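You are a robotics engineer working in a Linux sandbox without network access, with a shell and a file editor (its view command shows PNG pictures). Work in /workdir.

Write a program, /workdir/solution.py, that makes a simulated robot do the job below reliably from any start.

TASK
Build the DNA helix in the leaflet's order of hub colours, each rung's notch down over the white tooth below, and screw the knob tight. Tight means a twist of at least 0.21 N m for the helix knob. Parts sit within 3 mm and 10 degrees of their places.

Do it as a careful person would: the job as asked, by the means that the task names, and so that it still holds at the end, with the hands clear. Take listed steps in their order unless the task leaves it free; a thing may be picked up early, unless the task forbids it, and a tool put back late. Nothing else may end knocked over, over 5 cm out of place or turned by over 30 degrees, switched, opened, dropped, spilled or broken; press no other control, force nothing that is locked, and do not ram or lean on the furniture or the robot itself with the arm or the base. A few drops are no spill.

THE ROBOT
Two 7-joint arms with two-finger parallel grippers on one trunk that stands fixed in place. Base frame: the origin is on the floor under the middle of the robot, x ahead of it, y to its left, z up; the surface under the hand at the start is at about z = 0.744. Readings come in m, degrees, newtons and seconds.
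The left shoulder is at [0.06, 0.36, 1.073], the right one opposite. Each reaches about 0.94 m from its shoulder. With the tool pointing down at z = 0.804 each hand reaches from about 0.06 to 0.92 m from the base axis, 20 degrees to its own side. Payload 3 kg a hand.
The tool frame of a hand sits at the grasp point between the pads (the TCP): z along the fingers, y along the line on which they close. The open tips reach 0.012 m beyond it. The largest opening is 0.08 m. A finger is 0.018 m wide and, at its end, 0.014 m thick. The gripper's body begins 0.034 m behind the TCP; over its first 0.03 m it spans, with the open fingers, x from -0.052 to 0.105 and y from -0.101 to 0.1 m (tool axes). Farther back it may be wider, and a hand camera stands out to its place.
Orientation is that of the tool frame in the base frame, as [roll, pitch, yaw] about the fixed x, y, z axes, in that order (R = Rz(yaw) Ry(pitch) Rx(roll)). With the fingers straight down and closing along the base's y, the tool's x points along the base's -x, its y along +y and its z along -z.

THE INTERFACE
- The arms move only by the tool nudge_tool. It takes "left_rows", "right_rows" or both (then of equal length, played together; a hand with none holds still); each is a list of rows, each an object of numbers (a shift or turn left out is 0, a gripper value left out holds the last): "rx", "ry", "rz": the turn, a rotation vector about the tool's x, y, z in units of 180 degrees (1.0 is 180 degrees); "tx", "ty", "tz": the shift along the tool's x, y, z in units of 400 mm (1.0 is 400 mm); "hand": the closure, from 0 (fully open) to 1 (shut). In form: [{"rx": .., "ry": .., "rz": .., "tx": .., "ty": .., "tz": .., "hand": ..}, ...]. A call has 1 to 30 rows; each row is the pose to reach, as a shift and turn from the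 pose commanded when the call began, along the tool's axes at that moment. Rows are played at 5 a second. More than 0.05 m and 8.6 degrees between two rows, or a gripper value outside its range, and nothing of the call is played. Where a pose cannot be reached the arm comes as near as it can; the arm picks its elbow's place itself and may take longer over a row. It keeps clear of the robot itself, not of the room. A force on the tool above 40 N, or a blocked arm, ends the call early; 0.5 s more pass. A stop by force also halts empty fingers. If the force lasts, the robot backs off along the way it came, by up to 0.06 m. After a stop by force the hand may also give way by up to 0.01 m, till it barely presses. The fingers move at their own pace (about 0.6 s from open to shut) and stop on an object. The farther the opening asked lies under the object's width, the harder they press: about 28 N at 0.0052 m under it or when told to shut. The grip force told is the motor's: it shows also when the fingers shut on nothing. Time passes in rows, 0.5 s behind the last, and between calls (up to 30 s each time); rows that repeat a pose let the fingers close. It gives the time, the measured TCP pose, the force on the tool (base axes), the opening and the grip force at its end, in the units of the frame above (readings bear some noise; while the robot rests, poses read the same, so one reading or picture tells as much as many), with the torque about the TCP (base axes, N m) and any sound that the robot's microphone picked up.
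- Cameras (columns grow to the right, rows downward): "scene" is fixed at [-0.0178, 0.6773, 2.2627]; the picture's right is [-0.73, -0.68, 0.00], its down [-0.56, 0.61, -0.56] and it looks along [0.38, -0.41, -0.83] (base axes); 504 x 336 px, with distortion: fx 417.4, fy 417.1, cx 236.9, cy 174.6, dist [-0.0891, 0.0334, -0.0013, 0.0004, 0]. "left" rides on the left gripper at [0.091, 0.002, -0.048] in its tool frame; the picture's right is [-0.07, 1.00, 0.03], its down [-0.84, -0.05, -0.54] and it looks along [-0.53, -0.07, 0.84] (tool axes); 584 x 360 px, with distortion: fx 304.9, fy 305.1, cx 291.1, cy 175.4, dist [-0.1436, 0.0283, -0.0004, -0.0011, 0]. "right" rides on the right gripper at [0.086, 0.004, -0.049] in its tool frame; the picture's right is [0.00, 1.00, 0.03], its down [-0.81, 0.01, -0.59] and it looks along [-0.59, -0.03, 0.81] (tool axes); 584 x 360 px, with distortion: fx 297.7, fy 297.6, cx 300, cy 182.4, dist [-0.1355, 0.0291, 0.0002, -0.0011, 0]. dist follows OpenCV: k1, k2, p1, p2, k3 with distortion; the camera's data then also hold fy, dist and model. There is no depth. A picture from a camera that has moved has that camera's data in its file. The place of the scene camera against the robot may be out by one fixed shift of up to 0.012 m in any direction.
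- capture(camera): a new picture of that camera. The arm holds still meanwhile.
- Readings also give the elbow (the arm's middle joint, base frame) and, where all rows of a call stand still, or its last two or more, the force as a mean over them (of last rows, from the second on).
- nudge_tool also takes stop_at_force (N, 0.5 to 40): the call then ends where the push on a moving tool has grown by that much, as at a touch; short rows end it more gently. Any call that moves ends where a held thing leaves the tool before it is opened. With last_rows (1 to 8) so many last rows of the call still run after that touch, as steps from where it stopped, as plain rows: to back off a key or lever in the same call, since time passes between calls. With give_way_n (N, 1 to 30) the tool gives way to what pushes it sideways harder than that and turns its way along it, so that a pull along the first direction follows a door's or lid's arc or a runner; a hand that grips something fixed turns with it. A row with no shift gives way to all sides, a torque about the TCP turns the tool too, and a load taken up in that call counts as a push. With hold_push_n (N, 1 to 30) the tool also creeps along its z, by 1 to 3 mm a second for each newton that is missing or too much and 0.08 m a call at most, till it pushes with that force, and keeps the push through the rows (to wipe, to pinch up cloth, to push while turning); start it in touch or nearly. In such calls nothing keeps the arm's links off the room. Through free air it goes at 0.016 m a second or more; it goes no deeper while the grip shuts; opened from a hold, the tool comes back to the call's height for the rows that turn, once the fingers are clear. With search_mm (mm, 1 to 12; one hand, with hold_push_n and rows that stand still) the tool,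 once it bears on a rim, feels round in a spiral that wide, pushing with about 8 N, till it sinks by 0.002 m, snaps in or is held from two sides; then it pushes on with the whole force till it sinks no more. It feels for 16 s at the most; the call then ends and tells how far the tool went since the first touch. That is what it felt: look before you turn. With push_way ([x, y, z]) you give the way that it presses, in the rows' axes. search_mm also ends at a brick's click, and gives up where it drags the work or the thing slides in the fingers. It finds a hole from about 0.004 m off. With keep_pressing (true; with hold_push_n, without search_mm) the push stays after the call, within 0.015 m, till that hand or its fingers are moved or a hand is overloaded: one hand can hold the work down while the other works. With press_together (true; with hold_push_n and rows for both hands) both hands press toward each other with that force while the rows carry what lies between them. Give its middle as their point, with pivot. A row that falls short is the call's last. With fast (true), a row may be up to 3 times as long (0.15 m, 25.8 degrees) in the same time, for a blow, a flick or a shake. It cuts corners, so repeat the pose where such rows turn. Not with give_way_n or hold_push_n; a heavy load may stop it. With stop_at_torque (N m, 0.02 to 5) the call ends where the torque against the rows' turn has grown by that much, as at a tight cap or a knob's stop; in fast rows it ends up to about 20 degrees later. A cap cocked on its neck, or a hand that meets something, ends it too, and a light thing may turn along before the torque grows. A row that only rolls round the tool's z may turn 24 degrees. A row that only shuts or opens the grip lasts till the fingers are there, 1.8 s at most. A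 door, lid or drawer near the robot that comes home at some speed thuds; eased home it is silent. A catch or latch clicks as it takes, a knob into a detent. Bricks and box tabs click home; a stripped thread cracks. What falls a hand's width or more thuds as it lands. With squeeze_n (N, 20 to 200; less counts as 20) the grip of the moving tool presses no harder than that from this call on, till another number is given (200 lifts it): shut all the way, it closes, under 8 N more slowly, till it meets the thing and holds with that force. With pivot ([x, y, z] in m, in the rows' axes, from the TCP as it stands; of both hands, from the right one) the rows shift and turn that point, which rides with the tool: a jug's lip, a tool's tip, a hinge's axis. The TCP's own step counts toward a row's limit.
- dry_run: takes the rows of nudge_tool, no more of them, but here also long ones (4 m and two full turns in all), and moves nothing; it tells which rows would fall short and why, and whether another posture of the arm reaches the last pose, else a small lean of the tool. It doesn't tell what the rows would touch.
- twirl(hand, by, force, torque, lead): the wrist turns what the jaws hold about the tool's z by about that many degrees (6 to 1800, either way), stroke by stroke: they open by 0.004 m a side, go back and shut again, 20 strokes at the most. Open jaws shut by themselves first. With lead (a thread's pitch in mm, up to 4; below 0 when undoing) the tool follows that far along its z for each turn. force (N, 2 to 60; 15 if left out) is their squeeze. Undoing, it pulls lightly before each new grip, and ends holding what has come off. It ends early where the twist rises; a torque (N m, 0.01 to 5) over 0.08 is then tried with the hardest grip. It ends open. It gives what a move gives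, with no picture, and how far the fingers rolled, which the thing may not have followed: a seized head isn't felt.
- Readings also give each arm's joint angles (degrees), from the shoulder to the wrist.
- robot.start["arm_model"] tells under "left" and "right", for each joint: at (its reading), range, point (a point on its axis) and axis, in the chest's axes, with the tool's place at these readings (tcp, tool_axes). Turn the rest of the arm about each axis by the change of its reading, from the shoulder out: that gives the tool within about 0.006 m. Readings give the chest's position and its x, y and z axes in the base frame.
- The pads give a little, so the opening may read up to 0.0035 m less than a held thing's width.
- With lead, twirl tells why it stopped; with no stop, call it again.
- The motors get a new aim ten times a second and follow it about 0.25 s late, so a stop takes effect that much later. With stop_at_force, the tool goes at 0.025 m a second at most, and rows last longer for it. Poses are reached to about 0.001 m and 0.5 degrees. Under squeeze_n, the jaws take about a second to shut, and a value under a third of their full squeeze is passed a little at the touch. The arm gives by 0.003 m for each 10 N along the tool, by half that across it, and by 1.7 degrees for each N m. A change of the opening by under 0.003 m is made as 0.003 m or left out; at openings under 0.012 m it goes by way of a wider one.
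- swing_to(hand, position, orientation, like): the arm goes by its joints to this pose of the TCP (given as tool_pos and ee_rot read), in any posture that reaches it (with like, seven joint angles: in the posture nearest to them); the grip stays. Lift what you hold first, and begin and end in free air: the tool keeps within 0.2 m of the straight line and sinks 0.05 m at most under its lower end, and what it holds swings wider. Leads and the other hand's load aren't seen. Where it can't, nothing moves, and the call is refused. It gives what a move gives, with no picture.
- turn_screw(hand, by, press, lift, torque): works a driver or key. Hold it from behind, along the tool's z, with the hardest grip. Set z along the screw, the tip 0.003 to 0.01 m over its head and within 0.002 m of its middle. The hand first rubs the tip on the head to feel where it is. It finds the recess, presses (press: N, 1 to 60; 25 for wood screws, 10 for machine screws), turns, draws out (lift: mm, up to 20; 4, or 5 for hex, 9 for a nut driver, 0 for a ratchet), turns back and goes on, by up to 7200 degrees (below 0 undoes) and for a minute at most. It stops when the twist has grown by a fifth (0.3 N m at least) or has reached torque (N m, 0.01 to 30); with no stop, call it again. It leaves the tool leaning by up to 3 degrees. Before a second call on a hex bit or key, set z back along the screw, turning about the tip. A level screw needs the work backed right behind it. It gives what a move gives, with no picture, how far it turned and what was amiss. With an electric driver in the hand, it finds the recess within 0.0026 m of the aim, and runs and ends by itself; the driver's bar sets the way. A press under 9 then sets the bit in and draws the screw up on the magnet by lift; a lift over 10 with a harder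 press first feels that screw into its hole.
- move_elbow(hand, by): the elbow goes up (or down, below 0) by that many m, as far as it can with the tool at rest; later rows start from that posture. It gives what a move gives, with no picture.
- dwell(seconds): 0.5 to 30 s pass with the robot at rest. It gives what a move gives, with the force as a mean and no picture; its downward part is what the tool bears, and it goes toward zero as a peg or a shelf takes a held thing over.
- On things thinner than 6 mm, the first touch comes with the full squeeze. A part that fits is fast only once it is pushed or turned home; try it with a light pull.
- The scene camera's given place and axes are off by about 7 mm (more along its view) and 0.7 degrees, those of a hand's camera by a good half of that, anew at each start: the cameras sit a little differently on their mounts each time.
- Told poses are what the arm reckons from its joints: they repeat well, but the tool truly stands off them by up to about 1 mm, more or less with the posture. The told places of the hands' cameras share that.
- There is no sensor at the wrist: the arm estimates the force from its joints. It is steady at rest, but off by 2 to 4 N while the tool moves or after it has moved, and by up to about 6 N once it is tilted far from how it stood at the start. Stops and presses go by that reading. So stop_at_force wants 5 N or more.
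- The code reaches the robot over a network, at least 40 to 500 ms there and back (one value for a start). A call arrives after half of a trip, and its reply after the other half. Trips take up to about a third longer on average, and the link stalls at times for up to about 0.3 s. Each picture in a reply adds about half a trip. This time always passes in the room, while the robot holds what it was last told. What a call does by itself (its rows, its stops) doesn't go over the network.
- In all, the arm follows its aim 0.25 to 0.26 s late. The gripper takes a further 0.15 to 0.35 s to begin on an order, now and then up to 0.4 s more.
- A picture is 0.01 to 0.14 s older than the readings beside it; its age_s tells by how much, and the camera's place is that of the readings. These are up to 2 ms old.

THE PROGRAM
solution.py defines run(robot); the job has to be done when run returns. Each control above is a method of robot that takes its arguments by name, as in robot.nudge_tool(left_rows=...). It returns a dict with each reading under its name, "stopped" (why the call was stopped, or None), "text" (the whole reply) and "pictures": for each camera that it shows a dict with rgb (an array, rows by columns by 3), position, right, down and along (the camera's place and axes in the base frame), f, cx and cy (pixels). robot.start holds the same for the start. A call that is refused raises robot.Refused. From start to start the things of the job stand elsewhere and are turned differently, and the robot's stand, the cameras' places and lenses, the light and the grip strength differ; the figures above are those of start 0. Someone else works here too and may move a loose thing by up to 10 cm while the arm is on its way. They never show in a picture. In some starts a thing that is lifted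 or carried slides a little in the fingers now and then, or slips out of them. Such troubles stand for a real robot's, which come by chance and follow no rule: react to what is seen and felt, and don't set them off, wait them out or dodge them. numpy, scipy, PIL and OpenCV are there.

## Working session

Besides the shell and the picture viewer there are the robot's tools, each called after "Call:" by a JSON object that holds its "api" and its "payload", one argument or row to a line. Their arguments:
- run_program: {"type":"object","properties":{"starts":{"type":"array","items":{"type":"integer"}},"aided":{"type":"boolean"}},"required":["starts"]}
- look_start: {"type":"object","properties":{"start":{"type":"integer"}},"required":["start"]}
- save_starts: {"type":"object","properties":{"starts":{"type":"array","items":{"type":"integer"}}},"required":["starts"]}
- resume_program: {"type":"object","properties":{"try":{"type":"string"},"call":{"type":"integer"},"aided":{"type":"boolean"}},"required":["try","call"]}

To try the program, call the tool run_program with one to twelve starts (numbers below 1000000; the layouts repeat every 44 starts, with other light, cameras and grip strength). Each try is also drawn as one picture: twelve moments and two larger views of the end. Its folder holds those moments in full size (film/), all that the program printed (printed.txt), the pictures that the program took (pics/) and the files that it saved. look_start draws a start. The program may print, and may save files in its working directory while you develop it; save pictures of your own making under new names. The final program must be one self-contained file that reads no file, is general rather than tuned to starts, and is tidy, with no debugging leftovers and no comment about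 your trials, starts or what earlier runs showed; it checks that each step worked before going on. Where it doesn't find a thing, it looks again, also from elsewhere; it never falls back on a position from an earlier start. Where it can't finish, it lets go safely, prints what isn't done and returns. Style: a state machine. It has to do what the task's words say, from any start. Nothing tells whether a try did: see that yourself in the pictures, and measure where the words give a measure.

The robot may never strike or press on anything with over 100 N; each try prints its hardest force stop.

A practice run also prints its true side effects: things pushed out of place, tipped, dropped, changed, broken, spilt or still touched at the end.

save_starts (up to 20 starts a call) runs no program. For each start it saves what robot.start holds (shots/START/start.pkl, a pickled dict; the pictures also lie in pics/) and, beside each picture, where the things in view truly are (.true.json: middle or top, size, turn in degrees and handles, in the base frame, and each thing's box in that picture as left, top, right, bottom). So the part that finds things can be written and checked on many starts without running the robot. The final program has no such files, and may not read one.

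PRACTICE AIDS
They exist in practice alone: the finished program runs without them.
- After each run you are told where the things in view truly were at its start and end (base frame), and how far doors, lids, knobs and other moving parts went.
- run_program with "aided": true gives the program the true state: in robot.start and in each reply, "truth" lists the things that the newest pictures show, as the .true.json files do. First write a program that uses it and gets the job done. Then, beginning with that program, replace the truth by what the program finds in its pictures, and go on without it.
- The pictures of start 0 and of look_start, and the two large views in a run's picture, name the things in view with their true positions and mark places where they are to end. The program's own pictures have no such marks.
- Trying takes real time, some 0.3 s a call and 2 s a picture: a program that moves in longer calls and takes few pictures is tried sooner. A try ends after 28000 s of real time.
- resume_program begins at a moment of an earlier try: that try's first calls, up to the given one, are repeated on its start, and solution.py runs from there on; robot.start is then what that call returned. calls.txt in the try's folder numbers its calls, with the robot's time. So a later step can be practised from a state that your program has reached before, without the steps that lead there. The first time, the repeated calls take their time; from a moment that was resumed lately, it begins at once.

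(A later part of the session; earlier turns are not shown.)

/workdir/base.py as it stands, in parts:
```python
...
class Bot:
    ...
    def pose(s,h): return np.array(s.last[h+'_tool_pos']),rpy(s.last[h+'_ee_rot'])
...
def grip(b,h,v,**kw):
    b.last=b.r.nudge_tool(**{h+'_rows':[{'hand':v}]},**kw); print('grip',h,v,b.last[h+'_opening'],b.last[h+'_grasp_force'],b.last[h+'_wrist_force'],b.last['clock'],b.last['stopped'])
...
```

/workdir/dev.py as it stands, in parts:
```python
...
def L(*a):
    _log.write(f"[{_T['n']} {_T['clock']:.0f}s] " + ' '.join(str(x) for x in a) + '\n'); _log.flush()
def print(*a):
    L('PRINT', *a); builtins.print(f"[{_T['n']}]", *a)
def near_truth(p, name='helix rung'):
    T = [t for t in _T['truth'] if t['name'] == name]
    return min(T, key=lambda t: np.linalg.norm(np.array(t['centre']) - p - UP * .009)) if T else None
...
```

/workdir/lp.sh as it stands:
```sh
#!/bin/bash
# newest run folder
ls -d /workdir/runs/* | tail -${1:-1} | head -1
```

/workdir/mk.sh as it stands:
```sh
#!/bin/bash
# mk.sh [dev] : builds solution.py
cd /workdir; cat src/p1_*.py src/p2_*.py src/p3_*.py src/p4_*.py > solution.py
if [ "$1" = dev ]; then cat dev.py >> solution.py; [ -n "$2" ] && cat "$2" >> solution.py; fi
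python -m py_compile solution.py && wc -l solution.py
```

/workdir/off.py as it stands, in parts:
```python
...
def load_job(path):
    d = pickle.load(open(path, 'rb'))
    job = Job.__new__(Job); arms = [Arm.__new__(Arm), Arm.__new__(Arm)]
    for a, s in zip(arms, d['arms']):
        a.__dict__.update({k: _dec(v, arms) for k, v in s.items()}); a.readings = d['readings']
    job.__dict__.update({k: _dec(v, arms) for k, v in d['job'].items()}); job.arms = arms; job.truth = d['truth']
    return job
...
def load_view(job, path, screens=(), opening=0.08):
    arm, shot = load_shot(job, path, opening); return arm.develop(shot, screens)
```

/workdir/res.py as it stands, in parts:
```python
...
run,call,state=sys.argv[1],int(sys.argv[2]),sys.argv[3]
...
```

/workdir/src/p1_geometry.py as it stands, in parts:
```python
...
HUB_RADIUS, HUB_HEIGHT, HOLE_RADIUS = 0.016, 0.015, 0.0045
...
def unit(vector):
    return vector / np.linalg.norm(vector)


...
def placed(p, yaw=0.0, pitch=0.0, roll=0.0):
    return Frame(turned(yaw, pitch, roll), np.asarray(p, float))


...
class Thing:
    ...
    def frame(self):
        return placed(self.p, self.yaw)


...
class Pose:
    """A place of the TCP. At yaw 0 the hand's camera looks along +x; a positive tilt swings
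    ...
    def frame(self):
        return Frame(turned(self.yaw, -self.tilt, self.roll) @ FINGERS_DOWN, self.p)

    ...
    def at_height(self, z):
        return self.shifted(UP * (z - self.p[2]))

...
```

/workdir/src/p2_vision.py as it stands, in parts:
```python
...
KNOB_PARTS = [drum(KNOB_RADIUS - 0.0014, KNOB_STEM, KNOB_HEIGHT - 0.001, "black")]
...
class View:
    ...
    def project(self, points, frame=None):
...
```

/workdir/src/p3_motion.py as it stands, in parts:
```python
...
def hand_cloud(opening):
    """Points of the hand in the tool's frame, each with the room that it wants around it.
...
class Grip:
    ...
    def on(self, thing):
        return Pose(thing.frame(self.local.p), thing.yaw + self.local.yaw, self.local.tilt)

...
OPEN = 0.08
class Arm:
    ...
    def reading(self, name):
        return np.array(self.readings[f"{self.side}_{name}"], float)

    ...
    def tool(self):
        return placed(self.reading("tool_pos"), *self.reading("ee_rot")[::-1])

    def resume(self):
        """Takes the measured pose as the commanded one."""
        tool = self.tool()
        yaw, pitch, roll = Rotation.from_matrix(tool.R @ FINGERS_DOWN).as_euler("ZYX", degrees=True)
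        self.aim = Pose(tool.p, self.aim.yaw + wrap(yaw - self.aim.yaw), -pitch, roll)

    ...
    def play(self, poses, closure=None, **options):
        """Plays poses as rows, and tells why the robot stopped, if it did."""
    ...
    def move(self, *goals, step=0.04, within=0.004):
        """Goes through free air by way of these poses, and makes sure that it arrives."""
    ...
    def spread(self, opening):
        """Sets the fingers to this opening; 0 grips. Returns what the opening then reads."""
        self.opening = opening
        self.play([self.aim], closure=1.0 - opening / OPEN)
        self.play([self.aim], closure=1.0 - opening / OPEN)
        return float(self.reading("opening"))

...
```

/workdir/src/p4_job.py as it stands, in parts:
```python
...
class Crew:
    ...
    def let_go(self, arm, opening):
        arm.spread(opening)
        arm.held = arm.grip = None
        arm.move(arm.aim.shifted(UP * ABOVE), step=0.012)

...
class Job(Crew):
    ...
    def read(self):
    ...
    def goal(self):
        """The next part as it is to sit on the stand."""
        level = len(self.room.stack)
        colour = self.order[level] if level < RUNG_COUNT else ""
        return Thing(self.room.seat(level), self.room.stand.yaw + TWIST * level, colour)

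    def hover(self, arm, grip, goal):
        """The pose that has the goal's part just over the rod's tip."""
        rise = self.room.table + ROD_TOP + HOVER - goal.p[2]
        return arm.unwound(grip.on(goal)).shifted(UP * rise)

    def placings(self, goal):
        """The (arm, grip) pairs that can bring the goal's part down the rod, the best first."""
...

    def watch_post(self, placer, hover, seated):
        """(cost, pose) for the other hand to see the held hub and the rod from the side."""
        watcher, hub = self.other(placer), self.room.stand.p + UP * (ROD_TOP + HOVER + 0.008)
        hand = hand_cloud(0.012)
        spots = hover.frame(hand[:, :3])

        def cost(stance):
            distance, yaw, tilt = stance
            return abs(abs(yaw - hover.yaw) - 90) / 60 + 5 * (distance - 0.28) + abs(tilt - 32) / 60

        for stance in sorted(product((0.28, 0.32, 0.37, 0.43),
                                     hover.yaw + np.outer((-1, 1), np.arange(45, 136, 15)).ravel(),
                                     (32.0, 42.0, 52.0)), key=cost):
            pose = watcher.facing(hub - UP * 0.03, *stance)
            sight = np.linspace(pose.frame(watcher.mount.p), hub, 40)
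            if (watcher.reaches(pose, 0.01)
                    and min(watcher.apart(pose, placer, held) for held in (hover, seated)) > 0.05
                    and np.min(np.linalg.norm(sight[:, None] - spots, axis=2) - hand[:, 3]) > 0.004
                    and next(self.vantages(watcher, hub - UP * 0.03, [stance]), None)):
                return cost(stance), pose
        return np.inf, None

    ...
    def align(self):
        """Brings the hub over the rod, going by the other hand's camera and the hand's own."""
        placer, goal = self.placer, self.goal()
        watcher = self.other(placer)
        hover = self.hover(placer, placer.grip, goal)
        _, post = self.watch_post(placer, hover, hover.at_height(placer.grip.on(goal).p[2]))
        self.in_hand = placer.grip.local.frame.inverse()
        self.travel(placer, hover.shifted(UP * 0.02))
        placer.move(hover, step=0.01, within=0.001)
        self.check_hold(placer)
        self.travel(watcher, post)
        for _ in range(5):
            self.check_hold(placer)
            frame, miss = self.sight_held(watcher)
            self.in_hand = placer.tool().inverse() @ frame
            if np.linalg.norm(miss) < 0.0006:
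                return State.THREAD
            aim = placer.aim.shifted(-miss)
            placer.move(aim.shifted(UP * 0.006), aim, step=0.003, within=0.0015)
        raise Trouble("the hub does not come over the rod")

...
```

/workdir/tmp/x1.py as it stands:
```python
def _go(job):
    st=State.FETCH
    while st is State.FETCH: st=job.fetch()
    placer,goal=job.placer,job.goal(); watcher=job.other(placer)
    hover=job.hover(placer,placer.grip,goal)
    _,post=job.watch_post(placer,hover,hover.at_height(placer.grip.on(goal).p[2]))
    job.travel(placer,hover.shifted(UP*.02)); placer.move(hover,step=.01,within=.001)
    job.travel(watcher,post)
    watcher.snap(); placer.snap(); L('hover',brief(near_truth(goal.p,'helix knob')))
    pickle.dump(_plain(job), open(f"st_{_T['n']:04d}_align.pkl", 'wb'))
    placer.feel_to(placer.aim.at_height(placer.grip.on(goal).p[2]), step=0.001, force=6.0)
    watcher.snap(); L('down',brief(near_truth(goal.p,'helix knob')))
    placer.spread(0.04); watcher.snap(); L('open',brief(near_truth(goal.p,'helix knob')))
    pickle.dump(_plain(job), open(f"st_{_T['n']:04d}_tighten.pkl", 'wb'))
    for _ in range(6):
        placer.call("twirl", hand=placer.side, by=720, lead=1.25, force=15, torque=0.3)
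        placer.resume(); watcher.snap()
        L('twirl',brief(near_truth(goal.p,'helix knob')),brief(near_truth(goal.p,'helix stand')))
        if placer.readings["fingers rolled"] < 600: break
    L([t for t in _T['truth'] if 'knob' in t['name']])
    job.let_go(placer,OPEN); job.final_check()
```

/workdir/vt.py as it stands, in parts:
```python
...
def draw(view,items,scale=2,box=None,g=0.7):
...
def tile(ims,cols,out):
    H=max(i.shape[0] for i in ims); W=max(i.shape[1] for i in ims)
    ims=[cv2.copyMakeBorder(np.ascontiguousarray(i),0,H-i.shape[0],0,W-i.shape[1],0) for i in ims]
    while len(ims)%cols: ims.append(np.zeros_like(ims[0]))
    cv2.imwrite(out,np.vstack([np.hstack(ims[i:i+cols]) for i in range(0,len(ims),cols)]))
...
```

Call:
{"api": "resume_program", "payload": {
  "try": "013_start0",
  "call": 671,
  "aided": true
}}

```text
start 0: the program ran to its end; ended at 1074 s after 44 calls; force stops 0; side effects: helix knob is still touched; picture: runs/014_start0/film.png
truly, at the start (base frame, m): helix stand middle [0.72, -0.011, 0.839], turned 179.0 degrees; helix rung middle [0.759, 0.31, 0.757], turned -127.0 degrees; helix rung middle [0.78, 0.148, 0.757], turned 84.0 degrees; helix rung middle [0.723, -0.219, 0.757], turned 80.0 degrees; helix rung middle [0.668, -0.359, 0.757], turned -102.0 degrees; helix rung middle [0.764, -0.374, 0.757], turned 166.0 degrees; helix rung middle [0.646, -0.232, 0.757], turned -88.0 degrees; helix rung middle [0.716, 0.156, 0.757], turned 96.0 degrees; helix rung middle [0.797, -0.214, 0.757], turned -73.0 degrees; helix rung middle [0.679, 0.334, 0.757], turned 64.0 degrees; helix rung middle [0.65, 0.173, 0.757], turned -78.0 degrees; helix knob middle [0.855, -0.217, 0.754], turned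 174.0 degrees; left rung tray middle [0.735, 0.228, 0.752], turned -105.0 degrees; right rung tray middle [0.73, -0.286, 0.752], turned -83.0 degrees
truly, at the end (base frame, m): helix stand middle [0.72, -0.011, 0.839], turned 179.0 degrees; helix rung middle [0.72, -0.011, 0.898], turned 107.0 degrees; helix rung middle [0.719, -0.011, 0.794], turned -145.0 degrees; helix rung middle [0.72, -0.011, 0.869], turned 35.0 degrees; helix rung middle [0.72, -0.011, 0.839], turned -37.0 degrees; helix rung middle [0.719, -0.011, 0.913], turned 143.0 degrees; helix rung middle [0.72, -0.01, 0.854], turned -1.0 degrees; helix rung middle [0.719, -0.011, 0.809], turned -109.0 degrees; helix rung middle [0.719, -0.011, 0.883], turned 71.0 degrees; helix rung middle [0.72, -0.011, 0.779], turned 180.0 degrees; helix rung middle [0.719, -0.01, 0.824], turned -72.0 degrees; helix knob middle [0.72, -0.01, 0.952], turned 129.0 degrees; helix leaflet middle [0.996, -0.044, 0.876], turned -92.0 degrees; left rung tray middle [0.734, 0.229, 0.752], turned -105.0 degrees; right rung tray middle [0.73, -0.286, 0.752], turned -83.0 degrees
t recent call last):
  File "solution.py", line 1728, in run
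    try: _run(Spy(robot))
         ~~~~^^^^^^^^^^^^
  File "solution.py", line 1752, in _run
    def _run(robot): _go(_resumed(robot))
                     ~~~^^^^^^^^^^^^^^^^^
  File "solution.py", line 1760, in _go
    job.travel(watcher,post)
    ~~~~~~~~~~^^^^^^^^^^^^^^
  File "solution.py", line 1114, in travel
    path = self.route(arm, goal)
  File "solution.py", line 1081, in route
    ends = min(obstacles.clearance(pose, arm.opening, load) for pose in (start, goal))
  File "solution.py", line 1081, in <genexpr>
    ends = min(obstacles.clearance(pose, arm.opening, load) for pose in (start, goal))
               ~~~~~~~~~~~~~~~~~~~^^^^^^^^^^^^^^^^^^^^^^^^^
  File "solution.py", line 733, in clearance
    points = pose.frame(spots[:, :3])
             ^^^^^^^^^^
AttributeError: 'NoneType' object has no attribute 'frame'

calls 715 clock 1074.4
```

```bash
cd /workdir; R=$(./lp.sh); echo $R; cut -c1-330 $R/log.txt | tail -52
```

```text
/workdir/runs/014_start0
[690 1030s]     nudge r 4 {} [0.5506, -0.0079, 0.7772] [-179.9, 7.9, -44.1] F [-1.5, -0.9, -0.1] T [0.19, -0.39, 0.0] op 0.0311 
[691 1033s]     nudge r 12 {'stop_at_force': 6.0} [0.5505, -0.0076, 0.7622] [-179.9, 7.9, -44.1] F [-2.3, -2.2, -0.1] T [0.41, -0.64, 0.15] op 0.0311 
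[692 1034s]     nudge r 1 {} [0.5505, -0.0076, 0.7622] [-179.9, 7.9, -44.1] F [-2.5, -2.2, -0.5] T [0.4, -0.65, 0.15] op 0.05 
[693 1035s]     nudge r 1 {} [0.5505, -0.0076, 0.7622] [-179.9, 7.9, -44.1] F [-2.5, -2.2, -0.5] T [0.4, -0.64, 0.15] op 0.05 
[694 1036s]     nudge r 6 {} [0.5503, -0.0082, 0.8123] [-179.9, 7.9, -44.1] F [-2.1, -0.4, -0.8] T [0.06, -0.35, -0.02] op 0.05 
[694 1036s] STATE fetch level 10
[695 1040s]     nudge r 15 {} [0.5431, -0.0098, 0.8645] [-179.9, -7.9, -144.2] F [-1.6, -0.3, 0.3] T [0.2, -0.31, -0.02] op 0.05 
[696 1041s]     nudge r 1 {} [0.543, -0.0097, 0.8644] [-179.9, -7.9, -144.1] F [-1.6, -0.3, 0.2] T [0.19, -0.31, -0.02] op 0.08 
[697 1042s]     nudge r 1 {} [0.543, -0.0098, 0.8644] [-179.9, -7.9, -144.1] F [-1.6, -0.3, 0.2] T [0.19, -0.31, -0.01] op 0.08 
[698 1043s]     nudge r 1 {} [0.543, -0.0098, 0.8644] [-179.9, -7.9, -144.1] F [-1.6, -0.3, 0.2] T [0.2, -0.31, -0.02] op 0.08 
[699 1043s]   capture right
[700 1046s]     nudge r 9 {} [0.5438, -0.0028, 0.8647] [179.9, -7.8, 155.9] F [-2.7, -1.2, -1.5] T [0.13, -0.61, -0.12] op 0.08 
[701 1046s]     nudge r 1 {} [0.5438, -0.0029, 0.8647] [179.9, -7.9, 156.0] F [-2.7, -1.2, -1.4] T [0.13, -0.6, -0.11] op 0.08 
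[702 1046s]   capture right
[702 1046s] close  [ 0.5488 -0.0072  0.7438] 0.0 true [0.55, -0.007, 0.754] yaw -50.0 tilt 0 z [0.744, 0.765]
[703 1048s]     nudge r 1 {} [0.5438, -0.0029, 0.8647] [179.9, -7.9, 156.0] F [-2.7, -1.2, -1.5] T [0.13, -0.6, -0.11] op 0.05 
[704 1048s]     nudge r 1 {} [0.5439, -0.0029, 0.8647] [179.9, -7.9, 156.0] F [-2.7, -1.1, -1.5] T [0.13, -0.6, -0.12] op 0.05 
[705 1055s]     nudge r 30 {} [0.5484, -0.0088, 0.8841] [180.0, -0.5, 20.2] F [0.2, 1.4, -1.4] T [-0.09, -0.05, 0.12] op 0.05 
[706 1056s]     nudge r 3 {} [0.5485, -0.0088, 0.8119] [-180.0, -0.2, 20.0] F [-3.2, -0.4, -0.4] T [-0.09, -0.45, 0.04] op 0.05 
[707 1057s]     nudge r 2 {} [0.5484, -0.0087, 0.8119] [-180.0, -0.2, 20.0] F [-3.0, -0.3, -0.6] T [-0.1, -0.43, 0.04] op 0.05 
[708 1058s]     nudge r 2 {} [0.5486, -0.007, 0.8122] [-180.0, -0.2, 20.0] F [-2.1, -1.0, -1.6] T [0.01, -0.36, 0.05] op 0.05 
[709 1059s]     nudge r 2 {} [0.5487, -0.0071, 0.7884] [-180.0, -0.2, 20.0] F [-0.9, -0.8, 0.8] T [0.04, -0.36, 0.04] op 0.05 
[710 1062s]     nudge r 10 {'stop_at_force': 8.0} [0.549, -0.0066, 0.7626] [-180.0, -0.2, 20.0] F [-1.2, -0.8, 1.4] T [0.0, -0.28, 0.07] op 0.05 
[711 1064s]     nudge r 1 {} [0.5489, -0.0066, 0.7626] [-180.0, -0.2, 20.0] F [-1.3, -0.8, 1.4] T [0.01, -0.29, 0.08] op 0.0304 
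[712 1064s]     nudge r 1 {} [0.5489, -0.0066, 0.7626] [-180.0, -0.2, 20.0] F [-1.3, -0.9, 1.3] T [0.01, -0.29, 0.08] op 0.0304 
[713 1066s]     nudge r 6 {} [0.5486, -0.007, 0.8126] [-180.0, -0.2, 20.0] F [-2.1, 0.1, -1.6] T [-0.01, -0.44, 0.11] op 0.0304 
[713 1066s] pick True right w 0.031 tilt 0.0 op 0.05 cost 0.0 true [0.549, -0.007, 0.804] yaw -51.0 tilt 0 z [0.794, 0.815]
[714 1073s]     nudge r 30 {} [0.7199, -0.0097, 0.981] [179.9, -0.1, -160.4] F [-2.7, -0.7, 1.2] T [-0.04, -0.38, 0.11] op 0.0304 
[715 1074s]     nudge r 4 {} [0.7201, -0.0097, 0.961] [179.9, -0.1, -160.3] F [-3.3, 0.8, 0.8] T [-0.14, -0.49, 0.05] op 0.0304 
[715 1074s] Traceback (most recent call last):
  File "solution.py", line 1728, in run
    try: _run(Spy(robot))
         ~~~~^^^^^^^^^^^^
  File "solution.py", line 1752, in _run
    def _run(robot): _go(_resumed(robot))
                     ~~~^^^^^^^^^^^^^^^^^
  File "solution.py", line 1760, in _go
    job.travel(watcher,post)
    ~~~~~~~~~~^^^^^^^^^^^^^^
  File "solution.py", line 1114, in travel
    path = self.route(arm, goal)
  File "solution.py", line 1081, in route
    ends = min(obstacles.clearance(pose, arm.opening, load) for pose in (start, goal))
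  File "solution.py", line 1081, in <genexpr>
    ends = min(obstacles.clearance(pose, arm.opening, load) for pose in (start, goal))
               ~~~~~~~~~~~~~~~~~~~^^^^^^^^^^^^^^^^^^^^^^^^^
  File "solution.py", line 733, in clearance
    points = pose.frame(spots[:, :3])
             ^^^^^^^^^^
AttributeError: 'NoneType' object has no attribute 'frame'

[715 1074s] END cpu 1
```

```bash
cd /workdir && python - <<'EOF'
p='src/p4_job.py'; s=open(p).read()
s=s.replace('''            sight = np.linspace(pose.frame(watcher.mount.p), hub, 40)
''','''            eye = pose.frame(watcher.mount.p)
            sight = np.linspace(eye, hub + unit(eye - hub) * HUB_RADIUS, 40)
''').replace("        hand = hand_cloud(0.012)\n","        hand = hand_cloud(width)\n").replace("def watch_post(self, placer, hover, seated):","def watch_post(self, placer, hover, seated, width=0.012):")
open(p,'w').write(s)
p='tmp/x1.py'; s=open(p).read()
s=s.replace("hover.at_height(placer.grip.on(goal).p[2]))\n    job.travel","hover.at_height(placer.grip.on(goal).p[2]),0.031)\n    job.travel")
s=s.replace("    hover=job.hover(","    placer.grip=[g for a,g in job.placings(goal) if a is placer][0]\n    hover=job.hover(")
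open(p,'w').write(s)
EOF
cat > tmp/t15.py <<'EOF'
exec(open('/workdir/off.py').read())
job=load_job('runs/013_start0/st_0671_fetch.pkl'); room=job.room; goal=job.goal()
for a,g in job.placings(goal):
    h=job.hover(a,g,goal); c,p=job.watch_post(a,h,h.at_height(g.on(goal).p[2]),.031)
    print(a.side,round(h.yaw),round(c,2),p and (p.p,round(p.yaw),p.tilt))
EOF
python tmp/t15.py; python res.py 013 671 fetch tmp/x1.py
```

```text
right 79 0.95 (array([0.6339, 0.1481, 1.0801]), -56, 32.0)
right 59 0.95 (array([0.6932, 0.1678, 1.0801]), -76, 32.0)
left -81 inf None
left -61 inf None
right 99 1.08 (array([0.5801, 0.1096, 1.0033]), -36, 52.0)
right 39 0.95 (array([0.7557, 0.1661, 1.0801]), -96, 32.0)
left -101 inf None
left -41 1.28 (array([ 0.4924, -0.0226,  0.9863]), 4, 52.0)
right 119 1.28 (array([0.5102, 0.0678, 1.0093]), -16, 52.0)
right 19 1.5 (array([0.4824, 0.132 , 1.1327]), -26, 32.0)
left -121 0.95 (array([ 0.7624, -0.1967,  1.0602]), 104, 32.0)
left -21 1.08 (array([ 0.5472, -0.0842,  0.9829]), 24, 52.0)
right 139 1.5 (array([0.7242, 0.2664, 1.1327]), -86, 32.0)
right -1 1.5 (array([0.5454, 0.2046, 1.1327]), -46, 32.0)
left -141 0.95 (array([ 0.696 , -0.2001,  1.0602]), 84, 32.0)
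left -1 0.95 (array([ 0.5794, -0.1405,  1.0602]), 44, 32.0)
right 159 1.5 (array([0.6293, 0.2512, 1.1327]), -66, 32.0)
right -21 1.5 (array([0.6293, 0.2512, 1.1327]), -66, 32.0)
left -161 0.95 (array([ 0.6325, -0.1806,  1.0602]), 64, 32.0)
left 19 0.95 (array([ 0.6325, -0.1806,  1.0602]), 64, 32.0)
1775 solution.py
013_start0 671
```

Call:
{"api": "resume_program", "payload": {
  "try": "013_start0",
  "call": 671,
  "aided": true
}}

```text
start 0: the program ran to its end; ended at 1299 s after 74 calls; force stops 0; side effects: none; picture: runs/015_start0/film.png
truly, at the start (base frame, m): helix stand middle [0.72, -0.011, 0.839], turned 179.0 degrees; helix rung middle [0.759, 0.31, 0.757], turned -127.0 degrees; helix rung middle [0.78, 0.148, 0.757], turned 84.0 degrees; helix rung middle [0.723, -0.219, 0.757], turned 80.0 degrees; helix rung middle [0.668, -0.359, 0.757], turned -102.0 degrees; helix rung middle [0.764, -0.374, 0.757], turned 166.0 degrees; helix rung middle [0.646, -0.232, 0.757], turned -88.0 degrees; helix rung middle [0.716, 0.156, 0.757], turned 96.0 degrees; helix rung middle [0.797, -0.214, 0.757], turned -73.0 degrees; helix rung middle [0.679, 0.334, 0.757], turned 64.0 degrees; helix rung middle [0.65, 0.173, 0.757], turned -78.0 degrees; helix knob middle [0.855, -0.217, 0.754], turned 174.0 degrees; left rung tray middle [0.735, 0.228, 0.752], turned -105.0 degrees; right rung tray middle [0.73, -0.286, 0.752], turned -83.0 degrees
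truly, at the end (base frame, m): helix stand middle [0.719, -0.012, 0.839], turned 178.0 degrees; helix rung middle [0.72, -0.011, 0.899], turned 106.0 degrees; helix rung middle [0.719, -0.012, 0.794], turned -146.0 degrees; helix rung middle [0.72, -0.011, 0.869], turned 34.0 degrees; helix rung middle [0.72, -0.012, 0.839], turned -38.0 degrees; helix rung middle [0.72, -0.011, 0.914], turned 142.0 degrees; helix rung middle [0.72, -0.011, 0.854], turned -2.0 degrees; helix rung middle [0.719, -0.012, 0.809], turned -110.0 degrees; helix rung middle [0.719, -0.011, 0.884], turned 70.0 degrees; helix rung middle [0.72, -0.012, 0.779], turned 178.0 degrees; helix rung middle [0.719, -0.011, 0.824], turned -73.0 degrees; helix knob middle [0.719, -0.012, 0.93], turned 143.0 degrees
calls 745 clock 1299.2
```

```bash
cd /workdir; R=$(./lp.sh); echo $R; cut -c1-420 $R/log.txt | awk '/pick True/{n++} n>=2' | grep -v 'nudge l 1 ' | tail -42
```

```text
/workdir/runs/015_start0
[713 1071s]     nudge r 4 {} [0.7204, -0.0101, 0.9605] [179.7, 0.1, -100.8] F [-0.4, -1.8, -0.3] T [0.24, -0.3, 0.22] op 0.0301 
[714 1072s]     nudge r 2 {} [0.7204, -0.0102, 0.9606] [179.7, 0.1, -100.8] F [-0.3, -1.8, -0.3] T [0.25, -0.29, 0.23] op 0.0301 
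[715 1073s]     nudge r 2 {} [0.72, -0.01, 0.9607] [179.9, 0.0, -100.5] F [-2.6, -1.7, -0.5] T [0.21, -0.49, 0.19] op 0.0301 
[716 1076s]     nudge l 12 {} [0.6348, 0.1476, 1.0805] [-179.9, 31.7, 124.4] F [0.6, -0.1, -2.3] T [0.03, 0.03, -0.13] op 0.0798 
[718 1077s]   capture left
[719 1078s]     nudge r 1 {} [0.7196, -0.01, 0.9613] [179.9, 0.0, -100.5] F [-0.6, -0.9, -0.8] T [0.16, -0.31, 0.08] op 0.0301 
[720 1078s]   capture right
[720 1078s] hover [0.72, -0.011, 0.953] yaw -171.0 tilt 0 z [0.943, 0.964]
[721 1082s]     nudge r 25 {'stop_at_force': 6.0} [0.7191, -0.0103, 0.9453] [-179.9, -0.1, -100.5] F [-5.2, 0.9, 0.2] T [-0.16, -0.48, 0.08] op 0.0301 STOP stopped in row 17 (right hand): the force on the tool changed by as much as was asked; the commanded pose now lies on the row's line, as far along as the tool got
[721 1082s]      TEXT right joints allow a turn about the tool's z of: [190.0, -150.0] | stopped in row 17 (right hand): the force on the tool changed by as much as was asked; the commanded pose now lies on the row's line, as far along as the tool got
[722 1083s]     nudge r 9 {'stop_at_force': 6.0} [0.7191, -0.0103, 0.9452] [-179.9, -0.1, -100.5] F [-2.9, 0.9, 1.0] T [-0.14, -0.45, 0.06] op 0.0301 STOP stopped in row 4 (right hand): the force on the tool changed by as much as was asked; the commanded pose now lies on the row's line, as far along as the tool got
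[722 1083s]      TEXT right joints allow a turn about the tool's z of: [190.0, -150.0] | stopped in row 4 (right hand): the force on the tool changed by as much as was asked; the commanded pose now lies on the row's line, as far along as the tool got
[724 1084s]   capture left
[724 1084s] down [0.719, -0.011, 0.937] yaw -171.0 tilt 0 z [0.927, 0.948]
[725 1086s]     nudge r 1 {} [0.7198, -0.0097, 0.9454] [-179.9, 0.0, -100.5] F [-1.6, 0.9, 0.8] T [-0.12, -0.43, 0.01] op 0.0401 
[726 1086s]     nudge r 1 {} [0.7198, -0.0096, 0.9454] [-179.9, 0.0, -100.5] F [-1.7, 1.0, 0.8] T [-0.13, -0.43, 0.02] op 0.0401 
[728 1087s]   capture left
[728 1087s] open [0.719, -0.011, 0.937] yaw -171.0 tilt 0 z [0.927, 0.948]
[729 1146s]     twirl r 0 {'hand': 'right', 'by': 720, 'lead': 1.25, 'force': 15, 'torque': 0.3} [0.719, -0.0106, 0.9425] [179.9, 0.2, -100.6] F [-1.1, -2.2, -1.3] T [0.11, -0.16, 0.04] op 0.0472 
[729 1146s]      TEXT fingers rolled: 720.0 | strokes: 5
[731 1147s]   capture left
[731 1147s] twirl [0.719, -0.011, 0.935] yaw -172.0 tilt 0 z [0.924, 0.945] [0.719, -0.011, 0.839] yaw 179.0 tilt 0 z [0.744, 0.935]
[732 1207s]     twirl r 0 {'hand': 'right', 'by': 720, 'lead': 1.25, 'force': 15, 'torque': 0.3} [0.719, -0.0109, 0.9402] [179.9, 0.3, -101.7] F [-1.7, -0.7, -0.6] T [0.07, -0.33, 0.12] op 0.0472 
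[732 1207s]      TEXT fingers rolled: 720.0 | strokes: 6
[734 1208s]   capture left
[734 1208s] twirl [0.719, -0.011, 0.932] yaw -173.0 tilt 0 z [0.922, 0.943] [0.719, -0.011, 0.839] yaw 179.0 tilt 0 z [0.744, 0.935]
[735 1270s]     twirl r 0 {'hand': 'right', 'by': 720, 'lead': 1.25, 'force': 15, 'torque': 0.3} [0.7187, -0.0104, 0.9384] [179.3, 0.6, -100.1] F [-1.1, -1.0, 1.6] T [0.12, -0.27, 0.05] op 0.0465 
[735 1270s]      TEXT fingers rolled: 720.0 | strokes: 6
[737 1271s]   capture left
[737 1271s] twirl [0.719, -0.011, 0.93] yaw -173.0 tilt 0 z [0.919, 0.94] [0.719, -0.011, 0.839] yaw 179.0 tilt 0 z [0.744, 0.935]
[738 1288s]     twirl r 0 {'hand': 'right', 'by': 720, 'lead': 1.25, 'force': 15, 'torque': 0.3} [0.7192, -0.0102, 0.9378] [179.9, 0.6, -91.8] F [-2.2, -2.1, -0.6] T [0.25, -0.41, 0.16] op 0.0471 STOP the twist at the wrist rose to the torque asked for
[738 1288s]      TEXT fingers rolled: 37.0 | strokes: 2 | stopped: the twist at the wrist rose to the torque asked for
[740 1288s]   capture left
[740 1288s] twirl [0.719, -0.012, 0.93] yaw 143.0 tilt 0 z [0.919, 0.94] [0.719, -0.012, 0.839] yaw 178.0 tilt 0 z [0.744, 0.935]
[740 1288s] [{'name': 'helix knob', 'centre': [0.719, -0.012, 0.93], 'size': [0.032, 0.032, 0.021], 'yaw': 143.0, 'tilt': 0, 'foot_top_z': [0.919, 0.94]}]
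[741 1290s]     nudge r 1 {} [0.7192, -0.0102, 0.9377] [179.9, 0.6, -91.8] F [-2.2, -2.2, -0.6] T [0.26, -0.4, 0.16] op 0.08 
[742 1291s]     nudge r 1 {} [0.7192, -0.0102, 0.9377] [179.9, 0.6, -91.8] F [-2.2, -2.1, -0.6] T [0.26, -0.41, 0.16] op 0.08 
[743 1292s]     nudge r 6 {} [0.7196, -0.0102, 0.9876] [179.9, 0.6, -91.8] F [-2.3, -0.6, -1.4] T [0.1, -0.33, 0.07] op 0.08 
[743 1292s] STATE final_check level 10
[744 1295s]     nudge l 12 {} [0.3298, 0.4485, 1.0758] [179.8, -0.1, -179.9] F [0.9, -1.0, -2.7] T [0.07, 0.0, 0.03] op 0.0798 
[745 1299s]     nudge r 16 {} [0.3287, -0.4485, 1.075] [-179.9, -0.1, 179.9] F [-0.4, -1.1, 0.4] T [0.24, 0.0, 0.14] op 0.08 
[745 1299s] END cpu 1
```

```bash
cd /workdir; ls runs/015_start0/pics/*.png | tail -9 | xargs -n1 basename | tr '\n' ' '; cat > tmp/t16.py <<'EOF'
exec(open('/workdir/off.py').read())
job=load_job('runs/015_start0/st_0720_align.pkl'); room=job.room
fs=sorted(glob.glob('runs/015_start0/pics/*.png'))[-8:]
ims=[]
for f,z in zip([fs[0],fs[1],fs[3],fs[7]],(.943,.943,.927,.919)):
    v=load_view(job,f); v.blind[:]=0
    p=np.array([.7197,-.0108,z]); u=v.project(p); w=42 if 'left' in f else 90
    ims.append(cv2.resize(draw(v,[(placed(p),KNOB_PARTS,[])],5,(u[0]-w,u[1]-w,u[0]+w,u[1]+w),0.55),(420,420),interpolation=cv2.INTER_AREA))
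tile(ims,4,'tmp/m.png')
EOF
python tmp/t16.py
```

```text
757_right.png 776_left.png 778_right.png 782_left.png 786_left.png 790_left.png 794_left.png 798_left.png 801_left.png 
```

View /workdir/tmp/m.png

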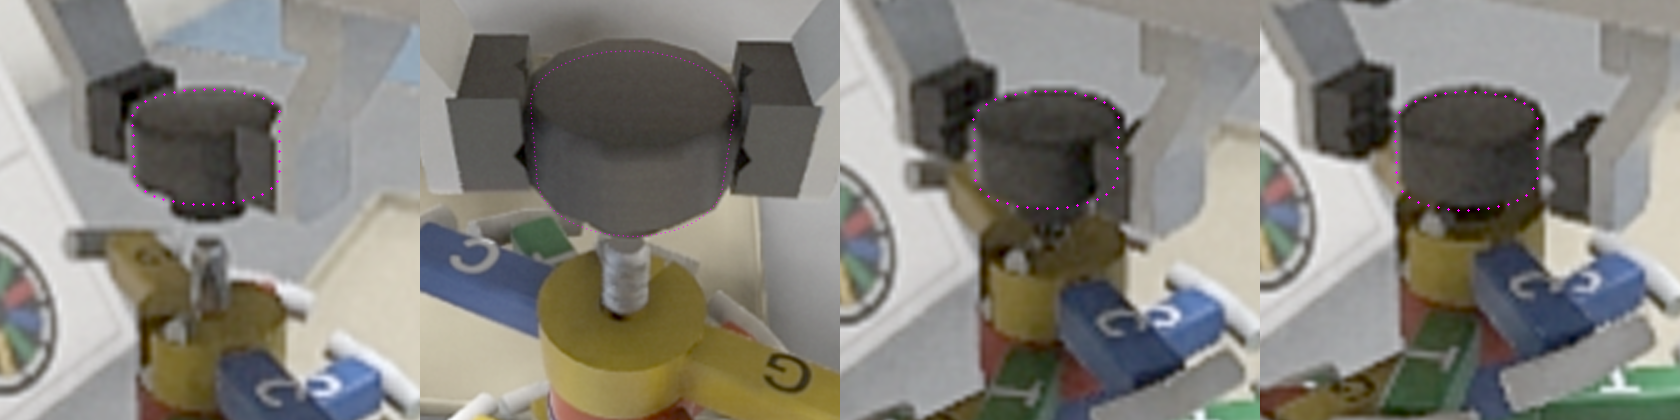

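```bash
cd /workdir; sed -i 's/^f=glob.glob.*/import os; at=int(os.environ.get("AT",call)); f=glob.glob(f"\/workdir\/runs\/{run}*\/st_{call:04d}_{state}.pkl")[0]; call=at/' res.py
cat > tmp/x2.py <<'EOF'
def _go(job):
    a=job.arms[1]; w=job.arms[0]; a.resume(); w.resume(); goal=job.goal()
    def rep(tag):
        k=near_truth(goal.p,'helix knob'); s=near_truth(goal.p,'helix stand')
        L('REP',tag,'cmd',round(a.aim.yaw,1),'tool',a.reading('ee_rot')[2],'Tz',a.reading('torque')[2],'F',a.reading('wrist_force'),'knob',k['yaw'],k['foot_top_z'],'stand',s['yaw'],s['centre'][:2])
    a.aim=Pose(a.aim.p,a.aim.yaw+60); a.resume()
    a.move(Pose(a.aim.p,a.aim.yaw+50)); rep('open')
    a.spread(0.0); rep('grip')
    for i in range(24):
        p=replace(a.aim,yaw=a.aim.yaw-3); a.play([p,p,p]); rep(i)
    a.spread(0.05); rep('open')
    a.move(Pose(a.aim.p,a.aim.yaw+72)); a.spread(0.0); rep('grip2')
    for push in (10.,20.):
        st=a.play([a.aim]*8,hold_push_n=push); a.resume(); rep(('push',push,st))
        for i in range(10):
            p=replace(a.aim,yaw=a.aim.yaw-3); a.play([p,p,p],hold_push_n=push); z=a.tool().p[2]; a.aim=p.at_height(z); rep(i)
    a.spread(0.05); rep('open')
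    for tq in (0.3,0.45):
        a.call("twirl", hand=a.side, by=40, lead=1.25, force=15, torque=tq); a.resume(); rep(('twirl',tq))
    a.held=None; job.let_go(a,OPEN)
EOF
AT=737 python res.py 015 728 tighten tmp/x2.py; sed -n '735,739p' runs/015_start0/calls.txt; wc -l runs/015_start0/calls.txt
```

```text
1773 solution.py
015_start0 737
735 1270.3 s twirl
736 1271.1 s nudge_tool
737 1271.2 s capture
738 1287.7 s twirl
739 1288.5 s nudge_tool
745 runs/015_start0/calls.txt
```

Call:
{"api": "resume_program", "payload": {
  "try": "015_start0",
  "call": 737,
  "aided": true
}}

```text
start 0: the program ran to its end; ended at 1371 s after 61 calls; force stops 0; side effects: none; picture: runs/016_start0/film.png
truly, at the start (base frame, m): helix stand middle [0.72, -0.011, 0.839], turned 179.0 degrees; helix rung middle [0.759, 0.31, 0.757], turned -127.0 degrees; helix rung middle [0.78, 0.148, 0.757], turned 84.0 degrees; helix rung middle [0.723, -0.219, 0.757], turned 80.0 degrees; helix rung middle [0.668, -0.359, 0.757], turned -102.0 degrees; helix rung middle [0.764, -0.374, 0.757], turned 166.0 degrees; helix rung middle [0.646, -0.232, 0.757], turned -88.0 degrees; helix rung middle [0.716, 0.156, 0.757], turned 96.0 degrees; helix rung middle [0.797, -0.214, 0.757], turned -73.0 degrees; helix rung middle [0.679, 0.334, 0.757], turned 64.0 degrees; helix rung middle [0.65, 0.173, 0.757], turned -78.0 degrees; helix knob middle [0.855, -0.217, 0.754], turned 174.0 degrees; left rung tray middle [0.735, 0.228, 0.752], turned -105.0 degrees; right rung tray middle [0.73, -0.286, 0.752], turned -83.0 degrees
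truly, at the end (base frame, m): helix stand middle [0.721, -0.006, 0.839], turned 168.0 degrees; helix rung middle [0.721, -0.005, 0.899], turned 94.0 degrees; helix rung middle [0.721, -0.006, 0.794], turned -157.0 degrees; helix rung middle [0.721, -0.005, 0.869], turned 23.0 degrees; helix rung middle [0.721, -0.006, 0.839], turned -49.0 degrees; helix rung middle [0.721, -0.006, 0.914], turned 134.0 degrees; helix rung middle [0.721, -0.005, 0.854], turned -14.0 degrees; helix rung middle [0.721, -0.006, 0.809], turned -121.0 degrees; helix rung middle [0.721, -0.006, 0.884], turned 59.0 degrees; helix rung middle [0.722, -0.006, 0.779], turned 168.0 degrees; helix rung middle [0.721, -0.005, 0.824], turned -85.0 degrees; helix knob middle [0.721, -0.006, 0.93], turned 107.0 degrees; helix leaflet middle [0.996, -0.044, 0.876], turned -92.0 degrees; left rung tray middle [0.734, 0.229, 0.752], turned -105.0 degrees; right rung tray middle [0.73, -0.286, 0.752], turned -83.0 degrees
calls 798 clock 1371.1
```

```bash
cd /workdir; R=$(./lp.sh); echo $R; grep -E 'REP|TEXT|Error' $R/log.txt | cut -c1-200 | sed 's/^\[[0-9]* [0-9]*s\] //'
```

```text
/workdir/runs/016_start0
REP open cmd 129.9 tool -50.3 Tz 0.16 F [-2.9 -0.4 -0.4] knob -173.0 [0.919, 0.94] stand 179.0 [0.719, -0.011]
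REP grip cmd 129.9 tool -50.3 Tz 0.15 F [-0.9  1.5 -0.3] knob -173.0 [0.919, 0.94] stand 179.0 [0.719, -0.011]
REP 0 cmd 126.9 tool -53.3 Tz 0.15 F [-2.4 -2.3 -0.1] knob -176.0 [0.919, 0.94] stand 179.0 [0.719, -0.011]
REP 1 cmd 123.9 tool -56.3 Tz 0.1 F [-1.5 -0.7 -0.4] knob -165.0 [0.919, 0.94] stand 179.0 [0.719, -0.011]
REP 2 cmd 120.9 tool -59.1 Tz 0.19 F [-3.6 -0.7 -1.2] knob -167.0 [0.919, 0.94] stand 179.0 [0.719, -0.011]
REP 3 cmd 117.9 tool -62.0 Tz 0.08 F [-2.4 -1.  -0.3] knob -170.0 [0.919, 0.94] stand 179.0 [0.719, -0.011]
REP 4 cmd 114.9 tool -65.2 Tz 0.2 F [-1.8 -1.5  1.1] knob -173.0 [0.919, 0.94] stand 179.0 [0.719, -0.011]
REP 5 cmd 111.9 tool -68.1 Tz 0.2 F [-1.7 -1.8 -0.2] knob -176.0 [0.919, 0.94] stand 179.0 [0.719, -0.011]
REP 6 cmd 108.9 tool -71.1 Tz 0.23 F [-1.8 -0.7 -0.2] knob -179.0 [0.919, 0.94] stand 179.0 [0.719, -0.011]
REP 7 cmd 105.9 tool -74.1 Tz 0.23 F [-2.3 -1.   0.8] knob 178.0 [0.919, 0.94] stand 179.0 [0.719, -0.011]
REP 8 cmd 102.9 tool -77.2 Tz 0.26 F [-2.8 -0.9  1.7] knob 175.0 [0.919, 0.94] stand 179.0 [0.719, -0.011]
REP 9 cmd 99.9 tool -80.1 Tz 0.23 F [-4.3 -1.7  0.9] knob 172.0 [0.919, 0.94] stand 179.0 [0.719, -0.011]
REP 10 cmd 96.9 tool -82.9 Tz 0.18 F [-0.8  1.3  1.4] knob 169.0 [0.919, 0.94] stand 179.0 [0.719, -0.011]
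REP 11 cmd 93.9 tool -86.0 Tz 0.19 F [-0.4  1.5  1.1] knob 166.0 [0.919, 0.94] stand 179.0 [0.719, -0.011]
REP 12 cmd 90.9 tool -88.9 Tz 0.19 F [-4.2 -2.1  1.2] knob 163.0 [0.919, 0.94] stand 179.0 [0.719, -0.011]
REP 13 cmd 87.9 tool -92.0 Tz 0.23 F [-4.4 -1.9  0. ] knob 160.0 [0.919, 0.94] stand 179.0 [0.719, -0.011]
REP 14 cmd 84.9 tool -95.1 Tz 0.2 F [ 0.5  2.4 -1.2] knob 157.0 [0.919, 0.94] stand 179.0 [0.719, -0.011]
REP 15 cmd 81.9 tool -97.9 Tz 0.28 F [-1.2 -0.4 -1.1] knob 155.0 [0.919, 0.94] stand 179.0 [0.719, -0.011]
REP 16 cmd 78.9 tool -100.9 Tz 0.26 F [-2.4  0.3  0. ] knob 152.0 [0.919, 0.94] stand 179.0 [0.719, -0.011]
REP 17 cmd 75.9 tool -103.9 Tz 0.21 F [ 0.3 -0.5  1.3] knob 149.0 [0.919, 0.94] stand 179.0 [0.719, -0.011]
REP 18 cmd 72.9 tool -106.6 Tz 0.25 F [-1.  -0.4  1.6] knob 146.0 [0.919, 0.94] stand 179.0 [0.719, -0.011]
REP 19 cmd 69.9 tool -109.8 Tz 0.19 F [-3.5 -0.6  1. ] knob 143.0 [0.919, 0.94] stand 179.0 [0.719, -0.011]
REP 20 cmd 66.9 tool -112.6 Tz 0.33 F [-0.6 -1.3  0.1] knob 140.0 [0.919, 0.94] stand 179.0 [0.719, -0.011]
REP 21 cmd 63.9 tool -115.8 Tz 0.3 F [ 0.5 -1.1 -0.1] knob 137.0 [0.919, 0.94] stand 179.0 [0.719, -0.011]
REP 22 cmd 60.9 tool -118.9 Tz 0.34 F [-1.   0.3 -0.4] knob 134.0 [0.919, 0.94] stand 179.0 [0.719, -0.011]
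REP 23 cmd 57.9 tool -121.8 Tz 0.41 F [-1.6 -2.6  0.2] knob 132.0 [0.919, 0.94] stand 178.0 [0.719, -0.012]
REP open cmd 57.9 tool -122.4 Tz 0.11 F [-2.4 -1.2 -0.6] knob 131.0 [0.919, 0.94] stand 178.0 [0.719, -0.012]
REP grip2 cmd 129.9 tool -50.2 Tz -0.07 F [-5.3 -1.8 -0.8] knob 131.0 [0.919, 0.94] stand 178.0 [0.719, -0.012]
REP ('push', 10.0, None) cmd 129.8 tool -50.2 Tz -0.1 F [-5.6 -1.4 10.4] knob 131.0 [0.919, 0.94] stand 178.0 [0.719, -0.012]
REP 0 cmd 126.8 tool -52.9 Tz 0.06 F [-6.2 -2.8 10.1] knob 131.0 [0.919, 0.94] stand 178.0 [0.719, -0.012]
REP 1 cmd 123.8 tool -56.1 Tz 0.05 F [-4.3 -2.5  9.3] knob 131.0 [0.919, 0.94] stand 178.0 [0.719, -0.012]
REP 2 cmd 120.8 tool -59.1 Tz -0.02 F [-4.5 -2.1  9.6] knob 131.0 [0.919, 0.94] stand 178.0 [0.719, -0.012]
REP 3 cmd 117.8 tool -61.8 Tz 0.03 F [-4.4 -3.5  8.5] knob 131.0 [0.919, 0.94] stand 178.0 [0.719, -0.012]
REP 4 cmd 114.8 tool -64.8 Tz 0.22 F [-5.6 -3.8 10.9] knob 130.0 [0.919, 0.94] stand 178.0 [0.719, -0.012]
REP 5 cmd 111.8 tool -67.8 Tz 0.23 F [-6.8 -6.1 11.4] knob 128.0 [0.919, 0.94] stand 177.0 [0.719, -0.012]
REP 6 cmd 108.8 tool -70.5 Tz 0.24 F [-6.3 -7.2  9.9] knob 126.0 [0.919, 0.94] stand 177.0 [0.719, -0.011]
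REP 7 cmd 105.8 tool -73.6 Tz 0.3 F [-8.  -6.9  9.6] knob 124.0 [0.919, 0.94] stand 177.0 [0.719, -0.011]
REP 8 cmd 102.8 tool -76.3 Tz 0.23 F [-9.6 -6.  11.6] knob 122.0 [0.919, 0.94] stand 177.0 [0.719, -0.011]
REP 9 cmd 99.8 tool -79.3 Tz 0.22 F [-6.9 -3.7 10.8] knob 120.0 [0.919, 0.94] stand 175.0 [0.719, -0.009]
REP ('push', 20.0, None) cmd 100.4 tool -79.6 Tz 0.09 F [-6.2 -3.1 19.7] knob 119.0 [0.919, 0.94] stand 175.0 [0.719, -0.009]
REP 0 cmd 97.4 tool -82.4 Tz 0.24 F [-7.  -3.3 18.6] knob 119.0 [0.919, 0.94] stand 175.0 [0.719, -0.009]
REP 1 cmd 94.4 tool -85.6 Tz 0.27 F [-6.4 -3.8 19.8] knob 119.0 [0.919, 0.94] stand 175.0 [0.719, -0.009]
REP 2 cmd 91.4 tool -88.9 Tz 0.15 F [-10.   -4.7  19. ] knob 118.0 [0.919, 0.94] stand 175.0 [0.719, -0.009]
REP 3 cmd 88.4 tool -91.5 Tz 0.24 F [-10.4  -2.5  20.3] knob 118.0 [0.919, 0.94] stand 175.0 [0.719, -0.009]
REP 4 cmd 85.4 tool -94.3 Tz 0.41 F [-7.7 -2.6 20.5] knob 118.0 [0.919, 0.94] stand 175.0 [0.719, -0.009]
REP 5 cmd 82.4 tool -97.4 Tz 0.43 F [-9.3 -3.4 20.2] knob 117.0 [0.919, 0.94] stand 175.0 [0.719, -0.009]
REP 6 cmd 79.4 tool -100.2 Tz 0.37 F [-9.6 -4.  20.1] knob 116.0 [0.919, 0.94] stand 174.0 [0.719, -0.009]
REP 7 cmd 76.4 tool -103.3 Tz 0.4 F [-8.5 -3.2 19.2] knob 114.0 [0.919, 0.94] stand 173.0 [0.719, -0.007]
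REP 8 cmd 73.4 tool -106.4 Tz 0.52 F [-10.8  -3.4  18.2] knob 113.0 [0.919, 0.94] stand 173.0 [0.719, -0.007]
REP 9 cmd 70.4 tool -109.3 Tz 0.48 F [-14.2  -5.2  21.3] knob 113.0 [0.919, 0.94] stand 173.0 [0.719, -0.007]
REP open cmd 70.4 tool -109.3 Tz 0.11 F [-1.7 -1.4  0. ] knob 113.0 [0.919, 0.94] stand 173.0 [0.719, -0.007]
     TEXT fingers rolled: 40.0 | strokes: 2
REP ('twirl', 0.3) cmd 58.3 tool -121.7 Tz 0.1 F [-2.8 -2.2 -0.4] knob 112.0 [0.919, 0.94] stand 172.0 [0.719, -0.007]
     TEXT fingers rolled: 40.0 | strokes: 1
REP ('twirl', 0.45) cmd 18.5 tool -161.5 Tz 0.03 F [-3.3 -1.9  0.1] knob 107.0 [0.919, 0.94] stand 168.0 [0.721, -0.006]
```

```bash
cd /workdir; R=$(./lp.sh); grep -E 'hold_push|twirl r' $R/log.txt | cut -c1-220 | sed 's/^\[[0-9]* [0-9]*s\] *//' | awk 'NR%2==1' | cut -c1-150; grep -B1 'REP 2[0-3] ' $R/log.txt | grep nudge | cut -c1-150
```

```text
nudge r 8 {'hold_push_n': 10.0} [0.7184, -0.0109, 0.9386] [-179.8, 0.2, -50.2] F [-5.6, -1.4, 10.4] T [0.01, -0.11, -0.1] op 0.0314 
nudge r 3 {'hold_push_n': 10.0} [0.7189, -0.0114, 0.938] [-179.9, 0.0, -56.1] F [-4.3, -2.5, 9.3] T [0.25, -0.22, 0.05] op 0.0311 
nudge r 3 {'hold_push_n': 10.0} [0.719, -0.0118, 0.9375] [-179.9, 0.1, -61.8] F [-4.4, -3.5, 8.5] T [0.23, -0.2, 0.03] op 0.0306 
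nudge r 3 {'hold_push_n': 10.0} [0.7192, -0.0121, 0.9374] [-179.8, -0.1, -67.8] F [-6.8, -6.1, 11.4] T [0.08, -0.15, 0.23] op 0.0302 
nudge r 3 {'hold_push_n': 10.0} [0.7191, -0.0122, 0.9374] [-179.8, 0.1, -73.6] F [-8.0, -6.9, 9.6] T [0.29, -0.09, 0.3] op 0.0302 
nudge r 3 {'hold_push_n': 10.0} [0.7187, -0.0099, 0.9372] [-179.6, 0.1, -79.3] F [-6.9, -3.7, 10.8] T [0.45, -0.33, 0.22] op 0.0301 
nudge r 3 {'hold_push_n': 20.0} [0.7187, -0.01, 0.9367] [-179.4, 0.2, -82.4] F [-7.0, -3.3, 18.6] T [0.32, -0.25, 0.24] op 0.0302 
nudge r 3 {'hold_push_n': 20.0} [0.7187, -0.01, 0.9354] [-179.4, 0.2, -88.9] F [-10.0, -4.7, 19.0] T [0.32, -0.49, 0.15] op 0.0306 
nudge r 3 {'hold_push_n': 20.0} [0.7184, -0.0102, 0.935] [180.0, 0.3, -94.3] F [-7.7, -2.6, 20.5] T [0.17, -0.05, 0.41] op 0.0308 
nudge r 3 {'hold_push_n': 20.0} [0.7183, -0.011, 0.935] [-180.0, 0.4, -100.2] F [-9.6, -4.0, 20.1] T [0.39, -0.09, 0.37] op 0.0311 
nudge r 3 {'hold_push_n': 20.0} [0.718, -0.0105, 0.935] [179.9, 0.3, -106.4] F [-10.8, -3.4, 18.2] T [0.49, -0.23, 0.52] op 0.0312 
twirl r 0 {'hand': 'right', 'by': 40, 'lead': 1.25, 'force': 15, 'torque': 0.3} [0.7172, -0.0106, 0.9351] [180.0, -0.3, -121.7] F [-2.8, -2.2, -0.4] T
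[761 1301s]     nudge r 3 {} [0.7192, -0.0106, 0.9385] [-180.0, 0.2, -112.6] F [-0.6, -1.3, 0.1] T [0.21, -0.24, 0.33] op 0.0302 
[762 1302s]     nudge r 3 {} [0.7192, -0.0106, 0.9385] [-179.9, 0.2, -115.8] F [0.5, -1.1, -0.1] T [0.22, -0.31, 0.3] op 0.0302 
[763 1304s]     nudge r 3 {} [0.7192, -0.0106, 0.9385] [-179.9, 0.2, -118.9] F [-1.0, 0.3, -0.4] T [0.15, -0.17, 0.34] op 0.0302 
[764 1305s]     nudge r 3 {} [0.719, -0.0113, 0.9385] [180.0, 0.0, -121.8] F [-1.6, -2.6, 0.2] T [0.14, -0.38, 0.41] op 0.0302 
```

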